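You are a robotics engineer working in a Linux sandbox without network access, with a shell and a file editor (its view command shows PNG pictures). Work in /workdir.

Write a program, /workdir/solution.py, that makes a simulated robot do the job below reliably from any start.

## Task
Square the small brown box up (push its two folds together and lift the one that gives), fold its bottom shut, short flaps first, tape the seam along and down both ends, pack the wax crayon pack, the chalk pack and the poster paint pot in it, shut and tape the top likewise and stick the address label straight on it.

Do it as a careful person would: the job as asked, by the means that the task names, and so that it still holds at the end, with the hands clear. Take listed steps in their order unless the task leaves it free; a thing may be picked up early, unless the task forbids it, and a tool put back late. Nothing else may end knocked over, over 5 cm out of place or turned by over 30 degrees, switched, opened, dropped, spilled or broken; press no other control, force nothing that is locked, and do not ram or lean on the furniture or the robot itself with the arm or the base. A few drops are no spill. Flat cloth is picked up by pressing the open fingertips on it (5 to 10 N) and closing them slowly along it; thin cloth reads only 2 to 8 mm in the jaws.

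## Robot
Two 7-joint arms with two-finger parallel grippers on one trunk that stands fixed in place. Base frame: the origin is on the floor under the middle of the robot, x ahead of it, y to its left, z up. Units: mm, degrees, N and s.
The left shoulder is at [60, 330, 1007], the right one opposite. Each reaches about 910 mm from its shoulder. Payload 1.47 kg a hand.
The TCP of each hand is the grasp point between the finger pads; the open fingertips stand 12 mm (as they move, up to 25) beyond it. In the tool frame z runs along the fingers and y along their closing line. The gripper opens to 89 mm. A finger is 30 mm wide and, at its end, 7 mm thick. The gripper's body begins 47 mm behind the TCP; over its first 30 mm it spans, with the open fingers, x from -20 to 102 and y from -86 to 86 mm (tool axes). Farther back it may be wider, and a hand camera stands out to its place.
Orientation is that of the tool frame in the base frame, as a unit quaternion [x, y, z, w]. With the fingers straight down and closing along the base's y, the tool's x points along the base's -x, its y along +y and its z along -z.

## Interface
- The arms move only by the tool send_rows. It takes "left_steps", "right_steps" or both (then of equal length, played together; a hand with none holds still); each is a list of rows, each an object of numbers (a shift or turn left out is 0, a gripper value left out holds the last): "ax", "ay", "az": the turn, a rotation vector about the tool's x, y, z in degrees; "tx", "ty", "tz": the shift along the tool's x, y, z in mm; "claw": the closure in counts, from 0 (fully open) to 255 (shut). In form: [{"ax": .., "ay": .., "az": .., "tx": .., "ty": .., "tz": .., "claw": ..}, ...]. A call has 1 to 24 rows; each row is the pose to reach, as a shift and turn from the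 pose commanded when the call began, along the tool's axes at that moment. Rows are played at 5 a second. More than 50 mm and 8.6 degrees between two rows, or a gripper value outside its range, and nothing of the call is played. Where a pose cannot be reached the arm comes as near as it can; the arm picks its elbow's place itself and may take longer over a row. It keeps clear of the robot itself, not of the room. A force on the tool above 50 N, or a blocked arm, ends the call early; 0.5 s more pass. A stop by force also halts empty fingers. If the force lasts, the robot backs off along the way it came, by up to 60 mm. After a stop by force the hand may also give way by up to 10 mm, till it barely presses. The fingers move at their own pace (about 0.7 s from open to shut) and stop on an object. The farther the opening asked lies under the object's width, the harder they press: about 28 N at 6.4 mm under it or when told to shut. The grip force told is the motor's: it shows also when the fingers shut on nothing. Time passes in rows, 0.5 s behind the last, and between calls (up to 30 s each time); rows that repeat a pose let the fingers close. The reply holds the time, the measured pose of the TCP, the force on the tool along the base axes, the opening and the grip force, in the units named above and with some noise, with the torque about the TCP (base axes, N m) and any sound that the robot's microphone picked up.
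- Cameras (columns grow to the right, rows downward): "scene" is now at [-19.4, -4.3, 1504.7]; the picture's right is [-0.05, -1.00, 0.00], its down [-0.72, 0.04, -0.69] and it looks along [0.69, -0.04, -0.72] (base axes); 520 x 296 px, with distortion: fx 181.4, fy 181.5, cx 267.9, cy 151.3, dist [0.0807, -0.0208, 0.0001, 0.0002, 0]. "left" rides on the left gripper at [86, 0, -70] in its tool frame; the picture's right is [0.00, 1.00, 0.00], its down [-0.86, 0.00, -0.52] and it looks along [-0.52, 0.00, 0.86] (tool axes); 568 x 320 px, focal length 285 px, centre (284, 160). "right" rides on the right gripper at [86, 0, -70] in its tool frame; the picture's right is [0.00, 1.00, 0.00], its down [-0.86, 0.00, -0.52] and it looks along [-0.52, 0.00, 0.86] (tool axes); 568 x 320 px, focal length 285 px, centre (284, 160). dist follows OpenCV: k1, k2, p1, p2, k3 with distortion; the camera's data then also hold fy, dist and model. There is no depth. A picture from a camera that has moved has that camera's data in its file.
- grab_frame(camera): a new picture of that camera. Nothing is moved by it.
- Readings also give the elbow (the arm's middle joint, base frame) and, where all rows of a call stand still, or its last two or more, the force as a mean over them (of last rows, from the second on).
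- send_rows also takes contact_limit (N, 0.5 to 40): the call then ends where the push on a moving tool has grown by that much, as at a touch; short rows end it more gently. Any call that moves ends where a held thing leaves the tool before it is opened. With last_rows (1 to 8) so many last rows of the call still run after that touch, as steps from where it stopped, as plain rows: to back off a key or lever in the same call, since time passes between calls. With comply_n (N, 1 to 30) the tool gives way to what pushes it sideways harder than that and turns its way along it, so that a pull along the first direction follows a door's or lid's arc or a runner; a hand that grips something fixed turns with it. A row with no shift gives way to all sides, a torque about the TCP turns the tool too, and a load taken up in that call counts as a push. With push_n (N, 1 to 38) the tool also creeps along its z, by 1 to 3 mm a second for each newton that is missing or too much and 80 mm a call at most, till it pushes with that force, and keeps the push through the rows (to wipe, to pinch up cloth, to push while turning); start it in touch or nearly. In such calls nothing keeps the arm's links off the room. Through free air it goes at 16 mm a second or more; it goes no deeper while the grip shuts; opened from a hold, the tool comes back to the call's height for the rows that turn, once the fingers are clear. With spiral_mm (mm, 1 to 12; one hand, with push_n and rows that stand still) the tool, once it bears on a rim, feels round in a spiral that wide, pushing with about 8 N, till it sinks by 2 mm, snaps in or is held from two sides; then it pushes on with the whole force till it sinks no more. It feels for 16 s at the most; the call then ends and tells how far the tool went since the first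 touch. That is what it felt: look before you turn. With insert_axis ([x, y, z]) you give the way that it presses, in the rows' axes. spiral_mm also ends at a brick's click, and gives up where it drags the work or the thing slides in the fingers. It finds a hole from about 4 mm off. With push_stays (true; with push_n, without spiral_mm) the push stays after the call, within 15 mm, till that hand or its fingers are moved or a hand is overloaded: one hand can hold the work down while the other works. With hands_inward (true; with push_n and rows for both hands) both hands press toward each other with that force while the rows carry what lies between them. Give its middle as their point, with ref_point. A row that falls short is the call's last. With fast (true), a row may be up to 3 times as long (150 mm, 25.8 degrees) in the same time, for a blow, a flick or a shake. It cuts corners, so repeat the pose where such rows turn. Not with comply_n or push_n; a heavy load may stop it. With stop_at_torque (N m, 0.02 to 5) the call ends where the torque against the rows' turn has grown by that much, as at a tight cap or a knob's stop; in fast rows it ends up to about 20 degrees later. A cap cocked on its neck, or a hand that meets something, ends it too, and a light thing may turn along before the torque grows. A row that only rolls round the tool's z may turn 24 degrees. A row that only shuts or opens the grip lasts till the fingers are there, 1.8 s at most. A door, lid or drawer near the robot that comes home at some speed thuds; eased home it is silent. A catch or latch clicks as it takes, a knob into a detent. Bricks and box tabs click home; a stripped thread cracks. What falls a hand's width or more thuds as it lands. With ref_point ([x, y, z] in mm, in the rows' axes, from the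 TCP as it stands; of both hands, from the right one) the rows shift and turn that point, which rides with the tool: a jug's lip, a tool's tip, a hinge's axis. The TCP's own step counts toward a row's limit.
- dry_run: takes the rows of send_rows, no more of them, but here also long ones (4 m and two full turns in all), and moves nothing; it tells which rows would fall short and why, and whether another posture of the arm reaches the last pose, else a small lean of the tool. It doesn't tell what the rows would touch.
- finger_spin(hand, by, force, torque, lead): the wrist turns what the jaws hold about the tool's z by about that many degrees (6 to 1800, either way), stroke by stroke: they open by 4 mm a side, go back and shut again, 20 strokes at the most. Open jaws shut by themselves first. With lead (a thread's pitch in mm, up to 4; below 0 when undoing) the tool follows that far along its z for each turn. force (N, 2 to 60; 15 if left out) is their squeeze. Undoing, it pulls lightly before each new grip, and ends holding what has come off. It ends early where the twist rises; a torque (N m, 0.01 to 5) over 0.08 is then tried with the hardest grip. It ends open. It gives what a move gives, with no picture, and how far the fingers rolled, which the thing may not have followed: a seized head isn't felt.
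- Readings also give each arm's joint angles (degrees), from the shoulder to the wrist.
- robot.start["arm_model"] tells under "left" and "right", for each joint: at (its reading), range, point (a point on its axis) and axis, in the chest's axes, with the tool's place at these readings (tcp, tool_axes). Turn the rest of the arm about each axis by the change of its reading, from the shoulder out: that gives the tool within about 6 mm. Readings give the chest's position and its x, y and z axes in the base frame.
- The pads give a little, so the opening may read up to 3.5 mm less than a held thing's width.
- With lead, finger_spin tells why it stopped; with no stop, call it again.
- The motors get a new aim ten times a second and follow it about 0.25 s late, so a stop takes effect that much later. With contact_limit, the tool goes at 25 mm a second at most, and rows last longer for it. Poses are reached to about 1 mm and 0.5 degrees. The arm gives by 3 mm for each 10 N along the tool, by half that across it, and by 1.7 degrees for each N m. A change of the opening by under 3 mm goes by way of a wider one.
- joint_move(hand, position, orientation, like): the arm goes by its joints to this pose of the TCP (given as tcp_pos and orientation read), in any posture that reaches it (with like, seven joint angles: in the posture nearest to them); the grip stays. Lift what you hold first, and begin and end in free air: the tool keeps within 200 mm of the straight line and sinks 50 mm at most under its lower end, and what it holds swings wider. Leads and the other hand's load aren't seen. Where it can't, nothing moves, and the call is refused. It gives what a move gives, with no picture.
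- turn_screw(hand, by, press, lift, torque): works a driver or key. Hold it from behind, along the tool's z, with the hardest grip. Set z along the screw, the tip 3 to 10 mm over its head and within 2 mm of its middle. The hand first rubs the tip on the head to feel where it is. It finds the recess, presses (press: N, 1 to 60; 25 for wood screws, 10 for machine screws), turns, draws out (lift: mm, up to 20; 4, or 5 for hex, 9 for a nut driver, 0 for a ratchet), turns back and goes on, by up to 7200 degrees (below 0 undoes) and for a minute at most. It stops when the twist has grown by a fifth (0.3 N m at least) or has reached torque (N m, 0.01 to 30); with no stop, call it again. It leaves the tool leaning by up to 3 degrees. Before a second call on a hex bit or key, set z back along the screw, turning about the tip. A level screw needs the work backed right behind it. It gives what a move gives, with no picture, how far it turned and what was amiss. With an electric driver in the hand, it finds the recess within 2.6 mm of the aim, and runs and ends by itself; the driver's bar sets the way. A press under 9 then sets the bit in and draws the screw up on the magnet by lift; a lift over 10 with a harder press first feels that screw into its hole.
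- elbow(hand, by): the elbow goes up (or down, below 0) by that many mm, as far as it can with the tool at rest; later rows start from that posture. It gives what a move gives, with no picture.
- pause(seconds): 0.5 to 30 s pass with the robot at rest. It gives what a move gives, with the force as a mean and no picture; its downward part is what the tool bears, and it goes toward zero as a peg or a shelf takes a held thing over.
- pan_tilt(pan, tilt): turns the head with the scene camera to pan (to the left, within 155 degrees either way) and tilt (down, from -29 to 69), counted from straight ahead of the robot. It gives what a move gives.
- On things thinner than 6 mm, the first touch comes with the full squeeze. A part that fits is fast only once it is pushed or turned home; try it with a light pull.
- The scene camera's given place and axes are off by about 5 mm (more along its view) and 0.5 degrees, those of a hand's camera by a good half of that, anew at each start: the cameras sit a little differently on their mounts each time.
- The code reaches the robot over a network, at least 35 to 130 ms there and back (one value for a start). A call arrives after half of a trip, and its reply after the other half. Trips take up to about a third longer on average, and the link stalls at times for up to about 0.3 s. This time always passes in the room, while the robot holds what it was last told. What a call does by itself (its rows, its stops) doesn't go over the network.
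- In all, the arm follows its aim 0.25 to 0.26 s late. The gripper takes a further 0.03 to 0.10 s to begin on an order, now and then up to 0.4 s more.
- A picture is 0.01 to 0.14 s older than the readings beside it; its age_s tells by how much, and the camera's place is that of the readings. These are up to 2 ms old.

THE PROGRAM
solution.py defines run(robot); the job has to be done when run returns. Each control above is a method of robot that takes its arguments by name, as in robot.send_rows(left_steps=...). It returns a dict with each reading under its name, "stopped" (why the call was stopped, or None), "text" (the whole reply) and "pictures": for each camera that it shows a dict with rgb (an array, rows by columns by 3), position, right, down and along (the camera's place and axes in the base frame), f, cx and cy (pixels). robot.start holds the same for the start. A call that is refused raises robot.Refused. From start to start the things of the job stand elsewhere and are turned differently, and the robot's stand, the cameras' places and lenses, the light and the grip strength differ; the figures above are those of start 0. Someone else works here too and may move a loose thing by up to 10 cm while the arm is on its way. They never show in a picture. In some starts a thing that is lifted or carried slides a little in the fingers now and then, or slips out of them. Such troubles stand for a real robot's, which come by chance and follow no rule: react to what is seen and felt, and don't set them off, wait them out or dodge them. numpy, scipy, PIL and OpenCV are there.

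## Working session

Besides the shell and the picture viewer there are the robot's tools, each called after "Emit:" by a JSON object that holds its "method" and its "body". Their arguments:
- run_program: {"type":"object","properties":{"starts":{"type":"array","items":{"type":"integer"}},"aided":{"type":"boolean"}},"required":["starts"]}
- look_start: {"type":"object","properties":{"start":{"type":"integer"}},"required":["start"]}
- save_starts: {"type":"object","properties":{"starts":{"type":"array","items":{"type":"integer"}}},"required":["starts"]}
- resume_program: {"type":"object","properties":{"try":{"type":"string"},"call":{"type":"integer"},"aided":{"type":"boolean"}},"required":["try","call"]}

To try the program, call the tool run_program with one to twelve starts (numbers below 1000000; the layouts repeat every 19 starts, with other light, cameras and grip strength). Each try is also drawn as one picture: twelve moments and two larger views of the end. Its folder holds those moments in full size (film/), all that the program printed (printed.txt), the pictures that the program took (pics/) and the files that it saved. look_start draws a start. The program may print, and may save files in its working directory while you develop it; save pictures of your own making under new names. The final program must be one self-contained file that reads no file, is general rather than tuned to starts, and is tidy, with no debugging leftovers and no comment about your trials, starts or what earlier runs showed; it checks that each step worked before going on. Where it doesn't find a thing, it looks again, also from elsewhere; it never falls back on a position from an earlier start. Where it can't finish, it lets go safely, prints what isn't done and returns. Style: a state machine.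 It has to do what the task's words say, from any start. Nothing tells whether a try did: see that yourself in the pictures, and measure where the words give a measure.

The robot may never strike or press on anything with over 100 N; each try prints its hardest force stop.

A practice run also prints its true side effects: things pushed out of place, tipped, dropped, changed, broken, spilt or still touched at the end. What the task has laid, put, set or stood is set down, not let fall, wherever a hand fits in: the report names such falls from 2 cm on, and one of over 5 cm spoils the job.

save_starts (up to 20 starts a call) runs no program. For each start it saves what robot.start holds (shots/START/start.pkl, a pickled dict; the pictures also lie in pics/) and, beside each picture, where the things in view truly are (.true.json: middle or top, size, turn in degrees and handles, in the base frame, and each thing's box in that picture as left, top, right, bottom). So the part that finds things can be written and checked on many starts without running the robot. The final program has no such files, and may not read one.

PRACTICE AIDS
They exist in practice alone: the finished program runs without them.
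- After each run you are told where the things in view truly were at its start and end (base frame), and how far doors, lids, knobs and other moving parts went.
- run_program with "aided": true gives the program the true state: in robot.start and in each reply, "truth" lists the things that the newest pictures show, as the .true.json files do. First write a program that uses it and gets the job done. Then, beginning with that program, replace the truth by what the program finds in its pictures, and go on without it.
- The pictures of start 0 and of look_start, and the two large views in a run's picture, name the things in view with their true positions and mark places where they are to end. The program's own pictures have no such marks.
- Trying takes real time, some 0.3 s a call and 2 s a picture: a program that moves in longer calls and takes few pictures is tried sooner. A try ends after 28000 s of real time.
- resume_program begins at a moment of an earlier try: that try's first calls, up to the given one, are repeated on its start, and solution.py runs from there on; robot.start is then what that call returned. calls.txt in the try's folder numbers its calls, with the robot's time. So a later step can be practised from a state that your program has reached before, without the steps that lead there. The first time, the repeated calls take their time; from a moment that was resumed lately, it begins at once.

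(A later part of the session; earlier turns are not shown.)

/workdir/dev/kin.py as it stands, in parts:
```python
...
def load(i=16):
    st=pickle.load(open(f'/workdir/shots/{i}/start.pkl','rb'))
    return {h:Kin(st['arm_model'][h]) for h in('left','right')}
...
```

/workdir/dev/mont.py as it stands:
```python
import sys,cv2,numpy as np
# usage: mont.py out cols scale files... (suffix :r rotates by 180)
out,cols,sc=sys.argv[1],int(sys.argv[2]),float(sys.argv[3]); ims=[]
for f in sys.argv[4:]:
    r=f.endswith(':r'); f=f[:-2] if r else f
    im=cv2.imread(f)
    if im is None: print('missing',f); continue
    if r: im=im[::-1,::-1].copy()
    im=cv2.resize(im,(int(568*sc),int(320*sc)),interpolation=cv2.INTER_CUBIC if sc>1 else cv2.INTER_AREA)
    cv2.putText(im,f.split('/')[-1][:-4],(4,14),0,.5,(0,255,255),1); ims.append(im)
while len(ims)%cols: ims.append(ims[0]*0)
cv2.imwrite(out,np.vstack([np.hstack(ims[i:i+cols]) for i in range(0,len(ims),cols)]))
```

Emit:
{"method": "run_program", "body": {"starts": [99,100,101,102,103,104,97,96], "aided": true}}

```text
start 99: the program ran to its end; ended at 520 s after 215 calls; force stops 0; side effects: parcel crayons is still touched; picture: runs/064_start99/film.png
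truly, at the start (base frame, mm): small brown box middle [644.0, -276.0, 734.0], turned -59.0 degrees; wax crayon pack middle [555.0, 53.0, 741.0], turned 115.0 degrees; small brown box inside top [605.0, -299.0, 810.0], turned -59.0 degrees; chalk pack middle [743.0, 209.0, 748.0], turned -41.0 degrees; poster paint pot middle [639.0, -38.0, 758.0], turned -5.0 degrees; address label middle [685.0, 70.0, 805.0], turned -91.0 degrees; small brown box left bottom flap middle [553.0, -289.0, 740.0], turned to 0.0 degrees (shut 90.0, open 0.0); small brown box front bottom flap middle [567.0, -322.0, 734.0], turned to 0.0 degrees (shut 90.0, open 0.0); small yellow t-shirt middle [731.0, 510.0, 737.0]; small brown box left wall middle [625.0, -246.0, 740.0], turned to 2.0 degrees (shut 90.0, open 0.0); small brown box left top flap middle [698.0, -202.0, 740.0], turned to 0.0 degrees (shut 90.0, open 0.0); folded yellow t-shirt middle [721.0, 867.0, 761.0], turned -89.0 degrees; small brown box front top flap middle [720.0, -230.0, 734.0], turned to 0.0 degrees (shut 90.0, open 0.0); small brown box back bottom flap middle [645.0, -450.0, 743.0], turned to 0.0 degrees (shut 90.0, open 0.0); folded yellow t-shirt middle [720.0, 870.0, 740.0], turned -91.0 degrees
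truly, at the end (base frame, mm): small brown box middle [673.0, -196.0, 784.0], turned -37.0 degrees; wax crayon pack middle [525.0, 84.0, 823.0], turned 114.0 degrees; chalk pack middle [743.0, 209.0, 748.0], turned -41.0 degrees; poster paint pot middle [639.0, -38.0, 758.0], turned -5.0 degrees; address label middle [685.0, 70.0, 805.0], turned -91.0 degrees; small brown box back top flap middle [578.0, -324.0, 873.0], turned to -8.3 degrees (shut 90.0, open 0.0); label feeder middle [686.0, 70.0, 767.0], turned -91.0 degrees; small brown box left top flap middle [547.0, -198.0, 867.0], turned to 18.6 degrees (shut 90.0, open 0.0); small brown box right top flap middle [717.0, -325.0, 869.0], turned to 0.0 degrees (shut 90.0, open 0.0); small brown box front top flap middle [677.0, -191.0, 873.0], turned to -10.2 degrees (shut 90.0, open 0.0); small brown box back wall middle [582.0, -320.0, 784.0], turned to 90.6 degrees (shut 90.0, open 0.0); small brown box left wall middle [537.0, -191.0, 784.0], turned to 89.4 degrees (shut 90.0, open 0.0); small brown box right wall middle [717.0, -325.0, 784.0], turned to 89.4 degrees (shut 90.0, open 0.0); small brown box left bottom flap middle [568.0, -214.0, 738.0], turned to 89.8 degrees (shut 90.0, open 0.0); small brown box right bottom flap middle [686.0, -302.0, 738.0], turned to 89.8 degrees (shut 90.0, open 0.0); small brown box front bottom flap middle [650.0, -227.0, 734.0], turned to 90.1 degrees (shut 90.0, open 0.0)
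truly, parts that move: small brown box left bottom flap turns from 90 (shut) to 0 (open) degrees: 0 at the start, 0 to 98.4 on the way, 89.8 at the end; small brown box front bottom flap turns from 90 (shut) to 0 (open) degrees: 0 at the start, 0 to 90.3 on the way, 90.1 at the end; small brown box left wall turns from 90 (shut) to 0 (open) degrees: 2 at the start, 2 to 132.4 on the way, 89.4 at the end; small brown box left top flap turns from 90 (shut) to 0 (open) degrees: 0 at the start, 0 to 37.7 on the way, 18.6 at the end; small brown box front top flap turns from 90 (shut) to 0 (open) degrees: 0 at the start, -26.8 to 1.3 on the way, -10.2 at the end; small brown box back bottom flap turns from 90 (shut) to 0 (open) degrees: 0 at the start, -2 to 90.3 on the way, 90.1 at the end; small brown box back wall turns from 90 (shut) to 0 (open) degrees: 178 at the start, 47.6 to 178 on the way, 90.6 at the end; small brown box back top flap turns from 90 (shut) to 0 (open) degrees: 0 at the start, -23 to 4.3 on the way, -8.3 at the end
@213 pass_on: there is no free spot for the wax crayon pack
@213 free_hands: a hand is still full
Not done: free_hands
END free_hands 215

start 100: the program ran to its end; ended at 990 s after 432 calls; force stops 0; side effects: none; picture: runs/064_start100/film.png
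truly, at the start (base frame, mm): wax crayon pack middle [602.0, 27.0, 741.0], turned 25.0 degrees; small brown box inside top [676.0, -171.0, 810.0], turned -122.0 degrees; chalk pack middle [625.0, 203.0, 748.0], turned -165.0 degrees; poster paint pot middle [777.0, 191.0, 758.0], turned -68.0 degrees; address label middle [797.0, 54.0, 805.0], turned -80.0 degrees; small brown box back bottom flap middle [559.0, -275.0, 743.0], turned to 0.0 degrees (shut 90.0, open 0.0); small brown box front bottom flap middle [638.0, -148.0, 734.0], turned to 0.0 degrees (shut 90.0, open 0.0); small brown box left bottom flap middle [660.0, -120.0, 740.0], turned to 0.0 degrees (shut 90.0, open 0.0); small brown box back wall middle [635.0, -322.0, 743.0], turned to 178.0 degrees (shut 90.0, open 0.0); small brown box left wall middle [732.0, -165.0, 740.0], turned to 2.0 degrees (shut 90.0, open 0.0)
truly, at the end (base frame, mm): small brown box middle [674.0, -156.0, 784.0], turned -34.0 degrees; address label middle [654.0, -191.0, 838.0], turned -126.0 degrees; label feeder middle [792.0, 53.0, 767.0], turned -80.0 degrees; small brown box back top flap middle [606.0, -250.0, 835.0], turned to 89.9 degrees (shut 90.0, open 0.0); small brown box back wall middle [585.0, -281.0, 784.0], turned to 88.8 degrees (shut 90.0, open 0.0); small brown box left top flap middle [568.0, -178.0, 831.0], turned to 89.9 degrees (shut 90.0, open 0.0); small brown box front top flap middle [653.0, -188.0, 835.0], turned to 90.3 degrees (shut 90.0, open 0.0); small brown box left wall middle [537.0, -156.0, 784.0], turned to 91.2 degrees (shut 90.0, open 0.0); small brown box right wall middle [722.0, -281.0, 784.0], turned to 91.2 degrees (shut 90.0, open 0.0); red tape gun middle [754.0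, -556.0, 759.0], turned 21.0 degrees
truly, parts that move: small brown box back bottom flap turns from 90 (shut) to 0 (open) degrees: 0 at the start, -2 to 90.3 on the way, 90 at the end; small brown box front bottom flap turns from 90 (shut) to 0 (open) degrees: 0 at the start, -0.2 to 90.3 on the way, 90 at the end; small brown box left bottom flap turns from 90 (shut) to 0 (open) degrees: 0 at the start, 0 to 98.5 on the way, 89.7 at the end; small brown box back wall turns from 90 (shut) to 0 (open) degrees: 178 at the start, 47.7 to 178 on the way, 88.8 at the end; small brown box left wall turns from 90 (shut) to 0 (open) degrees: 2 at the start, 2 to 132.3 on the way, 91.2 at the end; small brown box back top flap turns from 90 (shut) to 0 (open) degrees: 0 at the start, -25.8 to 90.3 on the way, 89.9 at the end; small brown box front top flap turns from 90 (shut) to 0 (open) degrees: 0 at the start, -26.6 to 90.3 on the way, 90.3 at the end; small brown box left top flap turns from 90 (shut) to 0 (open) degrees: 0 at the start, 0 to 98.6 on the way, 89.9 at the end
END None 432

start 101: the program ran to its end; ended at 993 s after 441 calls; force stops 0; side effects: none; picture: runs/064_start101/film.png
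truly, at the start (base frame, mm): small brown box middle [650.0, -237.0, 734.0], turned -88.0 degrees; wax crayon pack middle [640.0, 20.0, 741.0], turned -79.0 degrees; small brown box inside top [605.0, -238.0, 810.0], turned -88.0 degrees; chalk pack middle [605.0, 132.0, 748.0], turned -140.0 degrees; poster paint pot middle [592.0, 230.0, 758.0], turned -124.0 degrees; address label middle [803.0, 42.0, 805.0], turned -78.0 degrees; small brown box back bottom flap middle [566.0, -390.0, 743.0], turned to 0.0 degrees (shut 90.0, open 0.0); small brown box front bottom flap middle [561.0, -240.0, 734.0], turned to 0.0 degrees (shut 90.0, open 0.0); small brown box left bottom flap middle [564.0, -205.0, 740.0], turned to 0.0 degrees (shut 90.0, open 0.0); small brown box back wall middle [655.0, -387.0, 743.0], turned to 178.0 degrees (shut 90.0, open 0.0); small brown box left wall middle [649.0, -202.0, 740.0], turned to 2.0 degrees (shut 90.0, open 0.0); small brown box back top flap middle [744.0, -384.0, 743.0], turned to 0.0 degrees (shut 90.0, open 0.0); small brown box front top flap middle [739.0, -234.0, 734.0], turned to 0.0 degrees (shut 90.0, open 0.0); small brown box left top flap middle [734.0, -199.0, 740.0], turned to 0.0 degrees (shut 90.0, open 0.0); label feeder middle [804.0, 43.0, 767.0], turned -78.0 degrees; red tape gun middle [769.0, -567.0, 759.0], turned 12.0 degrees
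truly, at the end (base frame, mm): small brown box middle [668.0, -160.0, 784.0], turned -35.0 degrees; address label middle [647.0, -196.0, 837.0], turned -126.0 degrees; label feeder middle [783.0, 40.0, 767.0], turned -79.0 degrees; small brown box back top flap middle [599.0, -253.0, 835.0], turned to 89.9 degrees (shut 90.0, open 0.0); small brown box back wall middle [577.0, -284.0, 784.0], turned to 89.1 degrees (shut 90.0, open 0.0); small brown box left top flap middle [562.0, -181.0, 831.0], turned to 89.9 degrees (shut 90.0, open 0.0); small brown box front top flap middle [646.0, -191.0, 835.0], turned to 90.3 degrees (shut 90.0, open 0.0); small brown box left wall middle [531.0, -158.0, 784.0], turned to 90.9 degrees (shut 90.0, open 0.0); small brown box right wall middle [714.0, -287.0, 784.0], turned to 90.9 degrees (shut 90.0, open 0.0)
truly, parts that move: small brown box back bottom flap turns from 90 (shut) to 0 (open) degrees: 0 at the start, -2 to 90.3 on the way, 90 at the end; small brown box front bottom flap turns from 90 (shut) to 0 (open) degrees: 0 at the start, 0 to 90.3 on the way, 90 at the end; small brown box left bottom flap turns from 90 (shut) to 0 (open) degrees: 0 at the start, 0 to 99 on the way, 89.7 at the end; small brown box back wall turns from 90 (shut) to 0 (open) degrees: 178 at the start, 47.7 to 178 on the way, 89.1 at the end; small brown box left wall turns from 90 (shut) to 0 (open) degrees: 2 at the start, 2 to 132.3 on the way, 90.9 at the end; small brown box back top flap turns from 90 (shut) to 0 (open) degrees: 0 at the start, -25.4 to 90.3 on the way, 89.9 at the end; small brown box front top flap turns from 90 (shut) to 0 (open) degrees: 0 at the start, -25.8 to 90.3 on the way, 90.3 at the end; small brown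 box left top flap turns from 90 (shut) to 0 (open) degrees: 0 at the start, 0 to 98.1 on the way, 89.9 at the end
END None 441

start 102: the program ran to its end; ended at 423 s after 178 calls; force stops 0; side effects: parcel back bottom is still touched; parcel front bottom is still touched; picture: runs/064_start102/film.png
truly, at the start (base frame, mm): small brown box middle [664.0, -192.0, 734.0], turned -80.0 degrees; wax crayon pack middle [692.0, 10.0, 741.0], turned -84.0 degrees; small brown box inside top [620.0, -199.0, 810.0], turned -80.0 degrees; chalk pack middle [654.0, 100.0, 748.0], turned 76.0 degrees; poster paint pot middle [763.0, 204.0, 758.0], turned 111.0 degrees; address label middle [875.0, 45.0, 805.0], turned -94.0 degrees; small brown box left bottom flap middle [575.0, -172.0, 740.0], turned to 0.0 degrees (shut 90.0, open 0.0); small brown box front bottom flap middle [577.0, -207.0, 734.0], turned to 0.0 degrees (shut 90.0, open 0.0); small brown box back bottom flap middle [603.0, -355.0, 743.0], turned to 0.0 degrees (shut 90.0, open 0.0); small brown box left wall middle [658.0, -157.0, 740.0], turned to 2.0 degrees (shut 90.0, open 0.0); small brown box back wall middle [690.0, -339.0, 743.0], turned to 178.0 degrees (shut 90.0, open 0.0)
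truly, at the end (base frame, mm): small brown box middle [644.0, -301.0, 858.0], turned -27.0 degrees; wax crayon pack middle [692.0, 10.0, 741.0], turned -84.0 degrees; small brown box inside top [679.0, -233.0, 903.0], turned -27.0 degrees; chalk pack middle [654.0, 100.0, 748.0], turned 76.0 degrees; poster paint pot middle [763.0, 204.0, 758.0], turned 111.0 degrees; address label middle [875.0, 45.0, 805.0], turned -94.0 degrees; small brown box front bottom flap middle [661.0, -267.0, 909.0], turned to 90.3 degrees (shut 90.0, open 0.0); small brown box back bottom flap middle [694.0, -197.0, 909.0], turned to 90.3 degrees (shut 90.0, open 0.0); small brown box left bottom flap middle [612.0, -198.0, 905.0], turned to 90.0 degrees (shut 90.0, open 0.0); small brown box left top flap middle [579.0, -182.0, 774.0], turned to 1.4 degrees (shut 90.0, open 0.0); small brown box left wall middle [578.0, -182.0, 858.0], turned to 91.0 degrees (shut 90.0, open 0.0); small brown box right wall middle [778.0, -282.0, 858.0], turned to 91.0 degrees (shut 90.0, open 0.0); small brown box front top flap middle [644.0, -301.0, 770.0], turned to 0.4 degrees (shut 90.0, open 0.0); red tape gun middle [688.0, -514.0, 760.0], turned 20.0 degrees; label feeder middle [876.0, 45.0, 767.0], turned -94.0 degrees; box leaflet middle [1100.0, -295.0, 863.0], turned -90.0 degrees
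truly, parts that move: small brown box left bottom flap turns from 90 (shut) to 0 (open) degrees: 0 at the start, 0 to 97.1 on the way, 90 at the end; small brown box front bottom flap turns from 90 (shut) to 0 (open) degrees: 0 at the start, 0 to 90.3 on the way, 90.3 at the end; small brown box back bottom flap turns from 90 (shut) to 0 (open) degrees: 0 at the start, -2 to 90.3 on the way, 90.3 at the end; small brown box left wall turns from 90 (shut) to 0 (open) degrees: 2 at the start, 2 to 133.3 on the way, 91 at the end; small brown box back wall turns from 90 (shut) to 0 (open) degrees: 178 at the start, 46.7 to 178 on the way, 89 at the end; small brown box back top flap turns from 90 (shut) to 0 (open) degrees: 0 at the start, -0.2 to 3.8 on the way, -0 at the end; small brown box left top flap turns from 90 (shut) to 0 (open) degrees: 0 at the start, 0 to 4.8 on the way, 1.4 at the end; small brown box front top flap turns from 90 (shut) to 0 (open) degrees: 0 at the start, -1.7 to 1.7 on the way, 0.4 at the end
@176 turn_over: the fingers missed the flap
Not done: turn_over
END turn_over 178

start 103: the program ran to its end; ended at 414 s after 174 calls; force stops 0; side effects: parcel front bottom is still touched; picture: runs/064_start103/film.png
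truly, at the start (base frame, mm): wax crayon pack middle [585.0, 63.0, 741.0], turned 53.0 degrees; small brown box inside top [632.0, -191.0, 810.0], turned -99.0 degrees; chalk pack middle [708.0, 87.0, 748.0], turned 180.0 degrees; poster paint pot middle [683.0, 223.0, 758.0], turned 171.0 degrees; address label middle [838.0, 50.0, 805.0], turned -92.0 degrees; small brown box back bottom flap middle [565.0, -332.0, 743.0], turned to 0.0 degrees (shut 90.0, open 0.0); small brown box front bottom flap middle [588.0, -184.0, 734.0], turned to 0.0 degrees (shut 90.0, open 0.0); small brown box left bottom flap middle [598.0, -150.0, 740.0], turned to 0.0 degrees (shut 90.0, open 0.0); small brown box back wall middle [652.0, -346.0, 743.0], turned to 178.0 degrees (shut 90.0, open 0.0); small brown box left wall middle [681.0, -164.0, 740.0], turned to 2.0 degrees (shut 90.0, open 0.0)
truly, at the end (base frame, mm): small brown box middle [621.0, -294.0, 858.0], turned -24.0 degrees; wax crayon pack middle [585.0, 63.0, 741.0], turned 53.0 degrees; small brown box inside top [652.0, -224.0, 903.0], turned -24.0 degrees; chalk pack middle [708.0, 87.0, 748.0], turned 180.0 degrees; poster paint pot middle [683.0, 223.0, 758.0], turned 171.0 degrees; address label middle [838.0, 50.0, 805.0], turned -92.0 degrees; small brown box front bottom flap middle [637.0, -259.0, 909.0], turned to 90.3 degrees (shut 90.0, open 0.0); small brown box back bottom flap middle [663.0, -187.0, 909.0], turned to 90.2 degrees (shut 90.0, open 0.0); small brown box left bottom flap middle [583.0, -192.0, 905.0], turned to 89.9 degrees (shut 90.0, open 0.0); small brown box left top flap middle [549.0, -178.0, 774.0], turned to 1.4 degrees (shut 90.0, open 0.0); small brown box left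 wall middle [548.0, -178.0, 858.0], turned to 91.7 degrees (shut 90.0, open 0.0); small brown box front top flap middle [621.0, -294.0, 770.0], turned to 0.0 degrees (shut 90.0, open 0.0); small brown box right wall middle [752.0, -268.0, 858.0], turned to 91.7 degrees (shut 90.0, open 0.0); red tape gun middle [682.0, -520.0, 759.0], turned 12.0 degrees; label feeder middle [839.0, 50.0, 767.0], turned -92.0 degrees; box leaflet middle [1065.0, -230.0, 863.0], turned -89.0 degrees
truly, parts that move: small brown box back bottom flap turns from 90 (shut) to 0 (open) degrees: 0 at the start, -2 to 90.3 on the way, 90.2 at the end; small brown box front bottom flap turns from 90 (shut) to 0 (open) degrees: 0 at the start, 0 to 90.3 on the way, 90.3 at the end; small brown box left bottom flap turns from 90 (shut) to 0 (open) degrees: 0 at the start, 0 to 100.6 on the way, 89.9 at the end; small brown box back wall turns from 90 (shut) to 0 (open) degrees: 178 at the start, 47 to 178 on the way, 88.3 at the end; small brown box left wall turns from 90 (shut) to 0 (open) degrees: 2 at the start, 2 to 133 on the way, 91.7 at the end; small brown box back top flap turns from 90 (shut) to 0 (open) degrees: 0 at the start, -1 to 3.7 on the way, 0.3 at the end; small brown box left top flap turns from 90 (shut) to 0 (open) degrees: 0 at the start, 0 to 3.6 on the way, 1.4 at the end; small brown box front top flap turns from 90 (shut) to 0 (open) degrees: 0 at the start, -1.6 to 2.6 on the way, 0 at the end
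@172 turn_over: the fingers missed the flap
Not done: turn_over
END turn_over 174

start 104: the program ran to its end; ended at 527 s after 220 calls; force stops 0; side effects: none; picture: runs/064_start104/film.png
truly, at the start (base frame, mm): small brown box middle [643.0, -295.0, 734.0], turned -103.0 degrees; wax crayon pack middle [599.0, -77.0, 741.0], turned -131.0 degrees; small brown box inside top [599.0, -285.0, 810.0], turned -103.0 degrees; chalk pack middle [576.0, 17.0, 748.0], turned -90.0 degrees; poster paint pot middle [671.0, 133.0, 758.0], turned 75.0 degrees; address label middle [847.0, -72.0, 805.0], turned -122.0 degrees; small brown box back bottom flap middle [522.0, -421.0, 743.0], turned to 0.0 degrees (shut 90.0, open 0.0); small brown box back wall middle [608.0, -441.0, 743.0], turned to 178.0 degrees (shut 90.0, open 0.0); small brown box front bottom flap middle [556.0, -275.0, 734.0], turned to 0.0 degrees (shut 90.0, open 0.0); small brown box left bottom flap middle [568.0, -242.0, 740.0], turned to 0.0 degrees (shut 90.0, open 0.0); small brown box left wall middle [651.0, -261.0, 740.0], turned to 2.0 degrees (shut 90.0, open 0.0); small brown box back top flap middle [695.0, -462.0, 743.0], turned to 0.0 degrees (shut 90.0, open 0.0)
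truly, at the end (base frame, mm): small brown box middle [672.0, -195.0, 784.0], turned -37.0 degrees; wax crayon pack middle [599.0, -77.0, 741.0], turned -131.0 degrees; chalk pack middle [576.0, 17.0, 748.0], turned -90.0 degrees; poster paint pot middle [671.0, 133.0, 758.0], turned 75.0 degrees; address label middle [847.0, -72.0, 805.0], turned -122.0 degrees; small brown box left top flap middle [546.0, -197.0, 867.0], turned to 18.7 degrees (shut 90.0, open 0.0); small brown box left wall middle [536.0, -190.0, 784.0], turned to 90.1 degrees (shut 90.0, open 0.0); small brown box front top flap middle [675.0, -190.0, 873.0], turned to -9.5 degrees (shut 90.0, open 0.0); small brown box left bottom flap middle [566.0, -213.0, 738.0], turned to 89.8 degrees (shut 90.0, open 0.0); small brown box front bottom flap middle [649.0, -226.0, 734.0], turned to 90.1 degrees (shut 90.0, open 0.0); small brown box back top flap middle [575.0, -324.0, 873.0], turned to -10.3 degrees (shut 90.0, open 0.0); small brown box back wall middle [579.0, -318.0, 784.0], turned to 89.9 degrees (shut 90.0, open 0.0); small brown box right bottom flap middle [684.0, -301.0, 738.0], turned to 89.8 degrees (shut 90.0, open 0.0); small brown box right top flap middle [715.0, -324.0, 869.0], turned to 0.0 degrees (shut 90.0, open 0.0); label feeder middle [848.0, -73.0, 767.0], turned -122.0 degrees; small brown box right wall middle [715.0, -324.0, 784.0], turned to 90.1 degrees (shut 90.0, open 0.0)
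truly, parts that move: small brown box back bottom flap turns from 90 (shut) to 0 (open) degrees: 0 at the start, -1.9 to 90.3 on the way, 90.1 at the end; small brown box back wall turns from 90 (shut) to 0 (open) degrees: 178 at the start, 47.7 to 178 on the way, 89.9 at the end; small brown box front bottom flap turns from 90 (shut) to 0 (open) degrees: 0 at the start, 0 to 90.3 on the way, 90.1 at the end; small brown box left bottom flap turns from 90 (shut) to 0 (open) degrees: 0 at the start, 0 to 97.5 on the way, 89.8 at the end; small brown box left wall turns from 90 (shut) to 0 (open) degrees: 2 at the start, 2 to 132.3 on the way, 90.1 at the end; small brown box back top flap turns from 90 (shut) to 0 (open) degrees: 0 at the start, -26.4 to 4.3 on the way, -10.3 at the end; small brown box front top flap turns from 90 (shut) to 0 (open) degrees: 0 at the start, -25.4 to 2 on the way, -9.5 at the end; small brown box left top flap turns from 90 (shut) to 0 (open) degrees: 0 at the start, 0 to 38 on the way, 18.7 at the end
@208 fetch: a pose was out of reach
@212 fetch: a pose was out of reach
@216 fetch: a pose was out of reach
@220 fetch: a pose was out of reach
Not done: fetch
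END fetch 220

start 97: the program ran to its end; ended at 1021 s after 432 calls; force stops 0; side effects: none; picture: runs/064_start97/film.png
truly, at the start (base frame, mm): wax crayon pack middle [560.0, -35.0, 742.0], turned 94.0 degrees; small brown box inside top [652.0, -188.0, 810.0], turned -85.0 degrees; chalk pack middle [580.0, 71.0, 748.0], turned 134.0 degrees; poster paint pot middle [569.0, 198.0, 758.0], turned -113.0 degrees; address label middle [858.0, 16.0, 805.0], turned -108.0 degrees; small brown box back bottom flap middle [621.0, -341.0, 743.0], turned to 0.0 degrees (shut 90.0, open 0.0); small brown box front bottom flap middle [608.0, -192.0, 734.0], turned to 0.0 degrees (shut 90.0, open 0.0); small brown box left bottom flap middle [609.0, -157.0, 740.0], turned to 0.0 degrees (shut 90.0, open 0.0); small brown box back wall middle [709.0, -334.0, 743.0], turned to 178.0 degrees (shut 90.0, open 0.0); small brown box left wall middle [693.0, -149.0, 740.0], turned to 2.0 degrees (shut 90.0, open 0.0); small brown box back top flap middle [798.0, -326.0, 743.0], turned to 0.0 degrees (shut 90.0, open 0.0); small brown box front top flap middle [785.0, -177.0, 734.0], turned to 0.0 degrees (shut 90.0, open 0.0); small brown box left top flap middle [778.0, -142.0, 740.0], turned to 0.0 degrees (shut 90.0, open 0.0)
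truly, at the end (base frame, mm): small brown box middle [662.0, -161.0, 784.0], turned -35.0 degrees; address label middle [645.0, -196.0, 837.0], turned -124.0 degrees; small brown box back top flap middle [595.0, -255.0, 835.0], turned to 89.9 degrees (shut 90.0, open 0.0); label feeder middle [838.0, 22.0, 767.0], turned -108.0 degrees; small brown box back wall middle [573.0, -286.0, 784.0], turned to 89.5 degrees (shut 90.0, open 0.0); small brown box left top flap middle [557.0, -182.0, 831.0], turned to 90.0 degrees (shut 90.0, open 0.0); small brown box front top flap middle [640.0, -192.0, 835.0], turned to 90.3 degrees (shut 90.0, open 0.0); small brown box left wall middle [526.0, -160.0, 784.0], turned to 90.5 degrees (shut 90.0, open 0.0); small brown box right wall middle [709.0, -288.0, 784.0], turned to 90.5 degrees (shut 90.0, open 0.0)
truly, parts that move: small brown box back bottom flap turns from 90 (shut) to 0 (open) degrees: 0 at the start, -1.9 to 90.3 on the way, 90 at the end; small brown box front bottom flap turns from 90 (shut) to 0 (open) degrees: 0 at the start, 0 to 90.3 on the way, 90 at the end; small brown box left bottom flap turns from 90 (shut) to 0 (open) degrees: 0 at the start, 0 to 101.2 on the way, 89.7 at the end; small brown box back wall turns from 90 (shut) to 0 (open) degrees: 178 at the start, 47.6 to 178 on the way, 89.5 at the end; small brown box left wall turns from 90 (shut) to 0 (open) degrees: 2 at the start, 2 to 132.4 on the way, 90.5 at the end; small brown box back top flap turns from 90 (shut) to 0 (open) degrees: 0 at the start, -26.1 to 90.3 on the way, 89.9 at the end; small brown box front top flap turns from 90 (shut) to 0 (open) degrees: 0 at the start, -24 to 90.3 on the way, 90.3 at the end; small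 brown box left top flap turns from 90 (shut) to 0 (open) degrees: 0 at the start, 0 to 99.7 on the way, 90 at the end
END None 432

start 96: the program ran to its end; ended at 415 s after 173 calls; force stops 0; side effects: parcel left top is still touched; parcel front bottom is still touched; picture: runs/064_start96/film.png
truly, at the start (base frame, mm): small brown box middle [656.0, -293.0, 734.0], turned -93.0 degrees; wax crayon pack middle [592.0, -68.0, 741.0], turned 75.0 degrees; small brown box inside top [612.0, -290.0, 810.0], turned -93.0 degrees; chalk pack middle [578.0, 50.0, 748.0], turned -8.0 degrees; poster paint pot middle [554.0, 138.0, 758.0], turned -7.0 degrees; address label middle [806.0, -21.0, 805.0], turned -72.0 degrees; small brown box left bottom flap middle [574.0, -253.0, 740.0], turned to 0.0 degrees (shut 90.0, open 0.0); small brown box front bottom flap middle [568.0, -288.0, 734.0], turned to 0.0 degrees (shut 90.0, open 0.0); small brown box back bottom flap middle [560.0, -438.0, 743.0], turned to 0.0 degrees (shut 90.0, open 0.0); small brown box left wall middle [658.0, -258.0, 740.0], turned to 2.0 degrees (shut 90.0, open 0.0); label feeder middle [807.0, -21.0, 767.0], turned -72.0 degrees; small brown box back wall middle [648.0, -443.0, 743.0], turned to 178.0 degrees (shut 90.0, open 0.0); small brown box left top flap middle [743.0, -262.0, 740.0], turned to 0.0 degrees (shut 90.0, open 0.0); small brown box front top flap middle [745.0, -298.0, 734.0], turned to 0.0 degrees (shut 90.0, open 0.0); small brown box back top flap middle [737.0, -447.0, 743.0], turned to 0.0 degrees (shut 90.0, open 0.0)
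truly, at the end (base frame, mm): small brown box middle [603.0, -331.0, 858.0], turned -35.0 degrees; wax crayon pack middle [592.0, -68.0, 741.0], turned 75.0 degrees; small brown box inside top [647.0, -269.0, 903.0], turned -35.0 degrees; chalk pack middle [578.0, 50.0, 748.0], turned -8.0 degrees; poster paint pot middle [554.0, 138.0, 758.0], turned -7.0 degrees; address label middle [806.0, -21.0, 805.0], turned -72.0 degrees; small brown box front bottom flap middle [625.0, -300.0, 909.0], turned to 90.2 degrees (shut 90.0, open 0.0); small brown box back bottom flap middle [667.0, -235.0, 909.0], turned to 90.2 degrees (shut 90.0, open 0.0); small brown box left bottom flap middle [586.0, -225.0, 905.0], turned to 89.9 degrees (shut 90.0, open 0.0); small brown box left top flap middle [556.0, -204.0, 774.0], turned to 1.7 degrees (shut 90.0, open 0.0); small brown box left wall middle [555.0, -203.0, 858.0], turned to 91.1 degrees (shut 90.0, open 0.0); small brown box front top flap middle [603.0, -331.0, 770.0], turned to 0.9 degrees (shut 90.0, open 0.0); small brown box right wall middle [738.0, -332.0, 858.0], turned to 91.1 degrees (shut 90.0, open 0.0); label feeder middle [807.0, -21.0, 767.0], turned -72.0 degrees; red tape gun middle [640.0, -629.0, 759.0], turned 11.0 degrees
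truly, parts that move: small brown box left bottom flap turns from 90 (shut) to 0 (open) degrees: 0 at the start, 0 to 98.8 on the way, 89.9 at the end; small brown box front bottom flap turns from 90 (shut) to 0 (open) degrees: 0 at the start, -0.3 to 90.3 on the way, 90.2 at the end; small brown box back bottom flap turns from 90 (shut) to 0 (open) degrees: 0 at the start, -2 to 90.3 on the way, 90.2 at the end; small brown box left wall turns from 90 (shut) to 0 (open) degrees: 2 at the start, 2 to 133.1 on the way, 91.1 at the end; small brown box back wall turns from 90 (shut) to 0 (open) degrees: 178 at the start, 46.9 to 178 on the way, 88.9 at the end; small brown box left top flap turns from 90 (shut) to 0 (open) degrees: 0 at the start, 0 to 5.3 on the way, 1.7 at the end; small brown box front top flap turns from 90 (shut) to 0 (open) degrees: 0 at the start, -1.4 to 2.1 on the way, 0.9 at the end; small brown box back top flap turns from 90 (shut) to 0 (open) degrees: 0 at the start, 0 to 3.7 on the way, 1 at the end
@171 turn_over: the fingers missed the flap
Not done: turn_over
END turn_over 173
```

```bash
cd /workdir; for s in 102 103 96; do echo "-- $s"; grep -A16 "===== turn_over" runs/064_start$s/log.txt | sed -E 's/ J( -?[0-9]+){7}//g; s/ L[0-9]+//' | cut -c1-125 | sed -n '3,12p'; done; for s in 96 97 99 100 101 102 103 104; do echo -n "$s: "; grep "SEE box" runs/064_start$s/log.txt | grep shear | head -4 | awk '{printf "%s,%s %s sh%s | ", $6,$7,$9,$11}'; echo; done; f=""; for s in 96 97 99 100 101 102 103 104; do f="$f $(ls runs/064_start$s/*check_tape_r.png | awk 'NR%2==0')"; done; dev/py dev/mont.py m.png 4 0.62 $f
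```

```text
-- 102
168 t408 |l 462 -184 860 F 0 -1 0 w26 | box[610 -288 858] y-36 t90 bt=2 rw=91
169 t411 |r 662 -228 927 F 1 0 -0 w88 | box[610 -288 858] y-36 t90 bt=2 rw=91
170 t413 |r 664 -227 922 F -4 1 22 w89 | box[612 -286 858] y-36 t90 bt=4 ft=-2 rw=91
171 t414 |r 664 -228 922 F -4 3 22 w89 | box[611 -287 858] y-36 t90 bt=3 ft=-1 rw=91
172 t416 |l 494 -199 752 F 0 -0 1 w26 |(r F -4 2 21) | box[611 -287 858] y-36 t90 bt=3 ft=-1 rw=91
173 t418 |l 510 -213 750 F -0 0 0 w26 | box[621 -297 858] y-34 t90 bt=2 lt=1 rw=91 TOUCH
174 t420 |r 668 -233 923 F 1 1 3 w90 | box[621 -296 858] y-34 t90 bt=2 lt=1 rw=91
175 t422 |l 526 -229 750 F -0 1 0 w26 | box[644 -301 858] y-27 t90 lt=5 rw=91
176 t423 |l 526 -229 750 F 2 -0 -0 w0 |(r F 0 -1 2) | box[644 -301 858] y-27 t90 lt=1 rw=91
!!!!! TROUBLE 176 [1268] the fingers missed the flap
-- 103
164 t400 |l 435 -186 860 F 0 0 -0 w26 | box[580 -289 858] y-35 t90 bt=2 rw=92
165 t403 |r 630 -228 927 F 0 -0 1 w88 | box[580 -289 858] y-35 t90 bt=2 rw=92
166 t405 |r 632 -227 922 F -5 2 23 w89 | box[582 -287 858] y-35 t90 bt=4 ft=-2 rw=92
167 t406 |r 631 -227 922 F -2 1 21 w89 | box[581 -288 858] y-35 t90 bt=3 ft=-1 rw=92
168 t408 |l 462 -200 750 F 0 -0 -0 w26 |(r F -3 1 20) | box[581 -288 858] y-35 t90 bt=3 ft=-1 rw=92
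169 t410 |l 474 -212 751 F -0 -0 2 w26 | box[586 -292 858] y-35 t90 bt=2 lt=1 rw=92 TOUCH
170 t411 |r 633 -229 923 F 0 -0 0 w89 | box[586 -292 858] y-34 t90 bt=2 lt=1 rw=92
171 t413 |l 497 -229 751 F -1 -0 -1 w25 | box[621 -294 858] y-24 t90 lt=4 rw=92
172 t414 |l 497 -229 751 F -0 0 -0 w0 | box[621 -294 858] y-24 t90 lt=1 rw=92
!!!!! TROUBLE 172 [1268] the fingers missed the flap
-- 96
163 t401 |l 437 -192 862 F -0 1 -0 w26 | box[569 -314 858] y-42 t90 bt=2 ft=1 rw=91
164 t404 |r 625 -265 925 F 0 1 -0 w89 | box[569 -314 858] y-42 t90 bt=2 ft=1 rw=91
165 t406 |r 627 -263 922 F -4 2 22 w89 | box[570 -312 858] y-42 t90 bt=4 ft=-1 rw=91
166 t407 |r 626 -264 922 F -4 2 22 w89 | box[570 -313 858] y-42 t90 bt=3 rw=91
167 t409 |l 462 -222 746 F 0 0 0 w26 |(r F -3 2 23) | box[569 -314 858] y-42 t90 bt=2 rw=91
168 t410 |l 471 -230 748 F 0 0 0 w26 |(r F -1 -1 2) | box[575 -320 858] y-41 t90 bt=2 lt=2 rw=91 TOUCH
169 t412 |r 628 -268 923 F 1 1 2 w89 | box[576 -320 858] y-41 t90 bt=1 ft=1 lt=2 rw=91
170 t414 |l 494 -248 752 F -1 0 0 w26 |(r F 1 -0 3) | box[603 -331 858] y-35 t90 bt=1 ft=1 lt=5 rw=91
171 t415 |l 494 -248 752 F -1 1 0 w0 |(r F -0 -2 2) | box[603 -331 858] y-35 t90 bt=1 ft=1 lt=2 rw=91
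!!!!! TROUBLE 171 [1268] the fingers missed the flap
96: 622,-253 a52.8 sh-14.7 | 616,-260 a45.6 sh1.6 | 615,-256 a47.5 sh2.4 | 620,-258 a47.8 sh1.1 | 
97: 621,-231 a52.7 sh-14.8 | 615,-234 a49.1 sh1.0 | 614,-228 a53.8 sh2.4 | 617,-226 a53.8 sh1.0 | 
99: 622,-251 a52.0 sh-14.9 | 617,-249 a49.8 sh0.6 | 621,-245 a48.9 sh1.3 | 626,-244 a49.4 sh0.1 | 
100: 621,-227 a52.8 sh-15.1 | 616,-226 a51.3 sh1.3 | 613,-221 a53.3 sh2.4 | 617,-221 a53.5 sh2.1 | 
101: 625,-231 a52.7 sh-15.5 | 617,-234 a51.1 sh1.7 | 619,-228 a51.2 sh3.1 | 622,-228 a51.4 sh1.1 | 
102: 650,-229 a52.7 sh-14.4 | 652,-228 a52.8 sh1.7 | 650,-224 a53.8 sh2.7 | 654,-224 a54.2 sh1.5 | 
103: 623,-229 a53.5 sh-14.8 | 621,-230 a52.1 sh1.3 | 619,-226 a54.3 sh3.5 | 623,-225 a54.6 sh2.2 | 
104: 624,-253 a53.0 sh-15.5 | 619,-256 a42.9 sh2.0 | 621,-252 a46.1 sh1.6 | 626,-253 a46.5 sh0.2 | 
```

View /workdir/m.png

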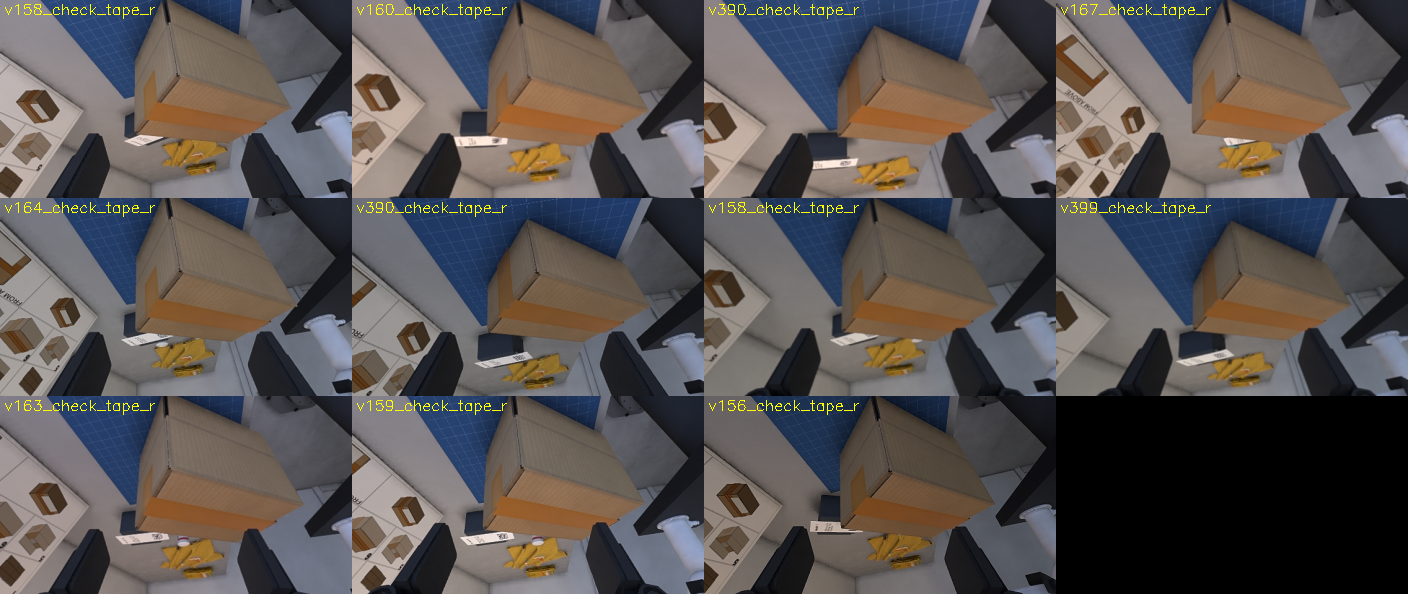

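```bash
cd /workdir; for s in 97 99 100 101 104; do echo "-- $s"; grep -A12 "===== turn_over" runs/064_start$s/log.txt | sed -E 's/ J( -?[0-9]+){7}//g; s/ L[0-9]+//;s/ t90//' | cut -c1-125 | sed -n '4,9p'; done; for s in 96 97 99 100 101 102 103 104; do dev/py - <<E
import pickle,glob
f=sorted(glob.glob('/workdir/runs/064_start$s/*check_tape*pkl'))[:3]; T={}
for x in f: T.update(pickle.load(open(x,'rb'))['truth'])
print($s,{k[16:-9]:v['now'] for k,v in T.items() if 'top flap' in k})
E
done
```

```text
-- 97
166 t416 |r 625 -231 926 F 0 0 1 w89 | box[572 -288 858] y-36 bt=1 rw=90
167 t418 |r 628 -228 922 F -4 2 22 w89 | box[574 -285 858] y-36 bt=4 ft=-2 rw=90
168 t419 |r 625 -232 923 F -3 3 22 w89 | box[572 -288 858] y-36 bt=1 ft=1 rw=90
169 t421 |l 456 -204 749 F -1 0 0 w26 |(r F -2 3 22) | box[572 -289 858] y-36 ft=1 rw=90
170 t423 |l 489 -229 750 F -4 2 -1 w26 |(r F -2 2 21) | box[572 -289 858] y-36 ft=1 lt=38 rw=90
171 t424 |l 490 -230 750 F -0 2 0 w3 |(r F -2 1 22) | box[573 -290 858] y-36 lt=38 rw=90
-- 99
173 t427 |r 632 -252 926 F 0 0 -0 w88 | box[575 -303 858] y-40 bt=2 rw=89
174 t430 |r 635 -249 922 F -6 2 22 w89 | box[577 -301 858] y-40 bt=4 ft=-3 rw=89
175 t430 |r 633 -252 922 F -4 3 23 w89 | box[575 -303 858] y-40 bt=2 rw=89
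176 t432 |l 469 -210 751 F 0 1 1 w26 |(r F -4 3 22) | box[575 -303 858] y-40 bt=2 rw=89
177 t435 |l 498 -237 750 F -4 2 -0 w26 |(r F -2 1 21) | box[576 -304 858] y-40 bt=1 lt=38 rw=89
178 t436 |l 498 -238 749 F -4 0 0 w4 |(r F -2 2 22) | box[576 -305 858] y-40 bt=1 lt=37 rw=89
-- 100
170 t415 |r 626 -228 924 F -0 0 0 w89 | box[572 -285 858] y-36 bt=1 ft=1 rw=91
171 t417 |r 628 -225 922 F -6 2 22 w89 | box[575 -282 858] y-36 bt=4 ft=-2 rw=91
172 t418 |r 626 -227 922 F -3 3 22 w89 | box[573 -285 858] y-36 bt=2 rw=91
173 t421 |l 456 -199 751 F -0 0 0 w26 |(r F -2 3 22) | box[573 -285 858] y-36 bt=1 rw=91
174 t423 |l 489 -222 750 F -3 2 -0 w26 |(r F -1 1 20) | box[574 -286 858] y-36 bt=1 lt=34 rw=91
175 t424 |l 488 -223 749 F -3 -1 0 w4 |(r F -0 2 21) | box[574 -287 858] y-36 bt=1 lt=33 rw=91
-- 101
164 t404 |r 630 -234 928 F -0 0 0 w89 | box[574 -290 858] y-38 bt=1 rw=91
165 t406 |r 632 -232 922 F -4 -0 21 w89 | box[576 -287 858] y-38 bt=4 ft=-2 rw=91
166 t407 |r 631 -234 922 F -2 2 21 w89 | box[575 -289 858] y-38 bt=2 rw=91
167 t409 |l 463 -201 752 F 0 -0 -1 w26 |(r F -2 2 22) | box[575 -289 858] y-38 bt=2 rw=91
168 t411 |l 493 -225 749 F -4 3 0 w26 |(r F -0 2 21) | box[576 -290 858] y-38 bt=1 lt=36 rw=91
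169 t412 |l 494 -225 748 F -3 -0 1 w4 |(r F -2 2 21) | box[576 -290 858] y-38 bt=1 lt=34 rw=91
-- 104
162 t408 |r 634 -259 925 F 1 -0 1 w89 | box[572 -308 858] y-44 bt=2 ft=1 rw=90
163 t410 |r 637 -257 922 F -4 2 22 w89 | box[574 -306 858] y-44 bt=4 ft=-2 rw=90
164 t411 |r 635 -260 922 F -3 2 22 w89 | box[572 -308 858] y-44 bt=2 rw=90
165 t412 |l 471 -210 752 F 1 0 0 w27 |(r F -2 2 22) | box[572 -308 858] y-44 bt=2 ft=1 rw=90
166 t415 |l 499 -239 750 F -3 3 -0 w27 |(r F -2 1 22) | box[573 -310 858] y-43 bt=1 ft=1 lt=38 rw=90
167 t416 |l 499 -240 748 F -3 -0 -0 w4 |(r F -1 2 21) | box[573 -310 858] y-43 bt=1 lt=37 rw=90
96 {'left': -0.0, 'front': 0.6, 'back': 1.7, 'right': 0.0}
97 {'left': -0.0, 'front': 0.3, 'back': 1.2, 'right': 0.0}
99 {'left': -0.0, 'front': -0.0, 'back': 1.6, 'right': 0.0}
100 {'left': -0.0, 'front': 0.6, 'back': 0.9, 'right': 0.0}
101 {'left': -0.0, 'front': 0.5, 'back': 1.2, 'right': 0.0}
102 {'left': -0.0, 'front': 0.5, 'back': 1.6, 'right': 0.0}
103 {'left': -0.0, 'front': 0.3, 'back': 1.9, 'right': 0.0}
104 {'left': -0.0, 'front': 0.6, 'back': 1.7, 'right': 0.0}
```

```bash
cd /workdir; grep -A6 -m1 "===== fetch" runs/064_start104/log.txt | cut -c1-330; for s in 97 101; do grep -A22 "===== take_label" runs/064_start$s/log.txt | sed -E 's/ J( -?[0-9]+){7}//g; s/ L[0-9]+//;s/\| box.*//' | cut -c1-100 | sed -n '4p;9,14p'; done; grep -h "SEE [wcp]" runs/064_start{97,100,101}/log.txt | awk '{print $1,$3,$(NF-11),$(NF-10),$(NF-9),$(NF-8),$(NF-4),$(NF-3),$(NF-2)}' | tr '\n' ';'
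```

```text
===== fetch 194
195 L1353 t480 |l 590 330 1060 F 0 -1 -1 w89 J 1 10 -2 89 0 81 -0 | box[672 -195 784] y-37 t90 bb=90 bt=-10 ft=-10 lb=90 lt=19 rb=90 rw=90
196 L1354 t485 |l 577 -59 868 F -0 0 0 w89 J 25 30 13 98 -10 38 4 | box[672 -195 784] y-37 t90 bb=90 bt=-10 fb=90 ft=-10 lb=90 lt=19
197 LOOK v197_fetch_l box[672 -195 784] y-37 t90 bb=90 bt=-10 fb=90 ft=-10 lb=90 lt=19
197 SEE wax crayon pack sup 1.00 599 -77 730 a-40.7  err 0.2 -0.0 0.3 cpu 0.0
198 L1351 t490 |l 591 330 1060 F 0 0 0 w89 J 1 11 -1 89 0 81 -0 | box[672 -195 784] y-37 t90 bb=90 bt=-10 ft=-10 lb=90 lt=19 rb=90 rw=90
199 L1352 t491 |l 589 329 1060 F -0 0 1 w89 J 1 10 -1 90 0 80 0 | box[672 -195 784] y-37 t90 bb=90 bt=-10 ft=-10 lb=90 lt=19 rb=90 rw=90
395 SEE address label sup 0.97 858 15 805 a-17.9  err 0.4 -0.6 0.1 cpu 0.0
400 t964 |l 751 49 822 F 0 -0 -1 w20 
401 t966 |l 774 44 809 F 0 1 0 w20 
402 t967 |l 774 44 815 F -1 0 6 w0 
403 t968 |l 765 45 855 F -1 1 -1 w0 
404 t971 |l 722 59 993 F -0 1 -0 w0 
===== stick_label 404
404 SEE address label sup 0.98 805 44 805 a12.4  err 1.6 1.8 0.4 cpu 0.0
409 t940 |l 694 17 823 F -1 0 0 w20 
410 t942 |l 717 25 809 F 1 -1 -0 w20 
411 t943 |l 718 25 815 F -2 2 6 w0 
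412 t945 |l 708 24 855 F -0 -0 1 w0 
413 t947 |l 665 12 996 F -0 -1 -0 w0 
===== stick_label 413
21 wax sup 0.97 558 -35 -2.0 -0.4 -0.3;21 chalk sup 1.00 579 71 -1.2 0.2 0.1;21 poster 0.49 594 85 730 -113.2 0.0 BIG;23 poster sup 1.00 569 198 -0.3 -0.3 0.0;201 wax sup 1.00 559 -28 0.2 -0.2 -0.3;218 wax sup 1.00 621 -23 -0.2 -1.2 0.0;238 chalk sup 1.00 579 71 -1.2 0.1 0.1;256 poster sup 0.98 569 198 -0.0 -0.3 0.0;272 poster sup 0.97 560 21 0.5 1.5 0.0;21 wax sup 0.97 601 28 -1.4 1.3 -0.3;21 chalk sup 1.00 624 205 -0.8 2.1 0.2;21 poster sup 1.00 777 193 -0.4 1.9 0.0;207 wax sup 1.00 602 26 0.2 -0.8 -0.4;226 chalk sup 1.00 626 203 0.8 0.4 -0.1;242 chalk sup 1.00 557 21 -1.8 -0.4 0.0;260 poster sup 1.00 778 192 1.3 1.1 0.0;276 poster sup 0.98 559 -1 -0.1 -0.8 0.0;21 wax sup 0.96 640 21 0.4 0.7 0.2;21 chalk sup 0.99 605 134 0.0 1.6 -0.3;21 poster 0.55 871 68 730 -161.6 0.0 BIG;23 poster sup 1.00 593 232 0.5 2.0 0.0;199 wax sup 0.99 640 21 -0.0 1.4 0.2;215 wax sup 1.00 561 19 -2.0 -0.2 0.4;233 chalk sup 1.00 606 133 1.0 1.2 0.3;249 chalk sup 1.00 559 20 -1.9 -0.7 0.1;267 poster sup 0.95 593 232 1.1 1.8 0.0;283 poster sup 0.97 560 19 0.5 -0.8 0.0;
```

```bash
cd /workdir; f=""; for s in 97 100 101; do f="$f $(ls runs/064_start$s/*pack_r.png | tail -1) $(ls runs/064_start$s/*stick_label_r.png | tail -2)"; done; dev/py dev/mont.py m.png 3 0.8 $f
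```

```text
(no output)
```

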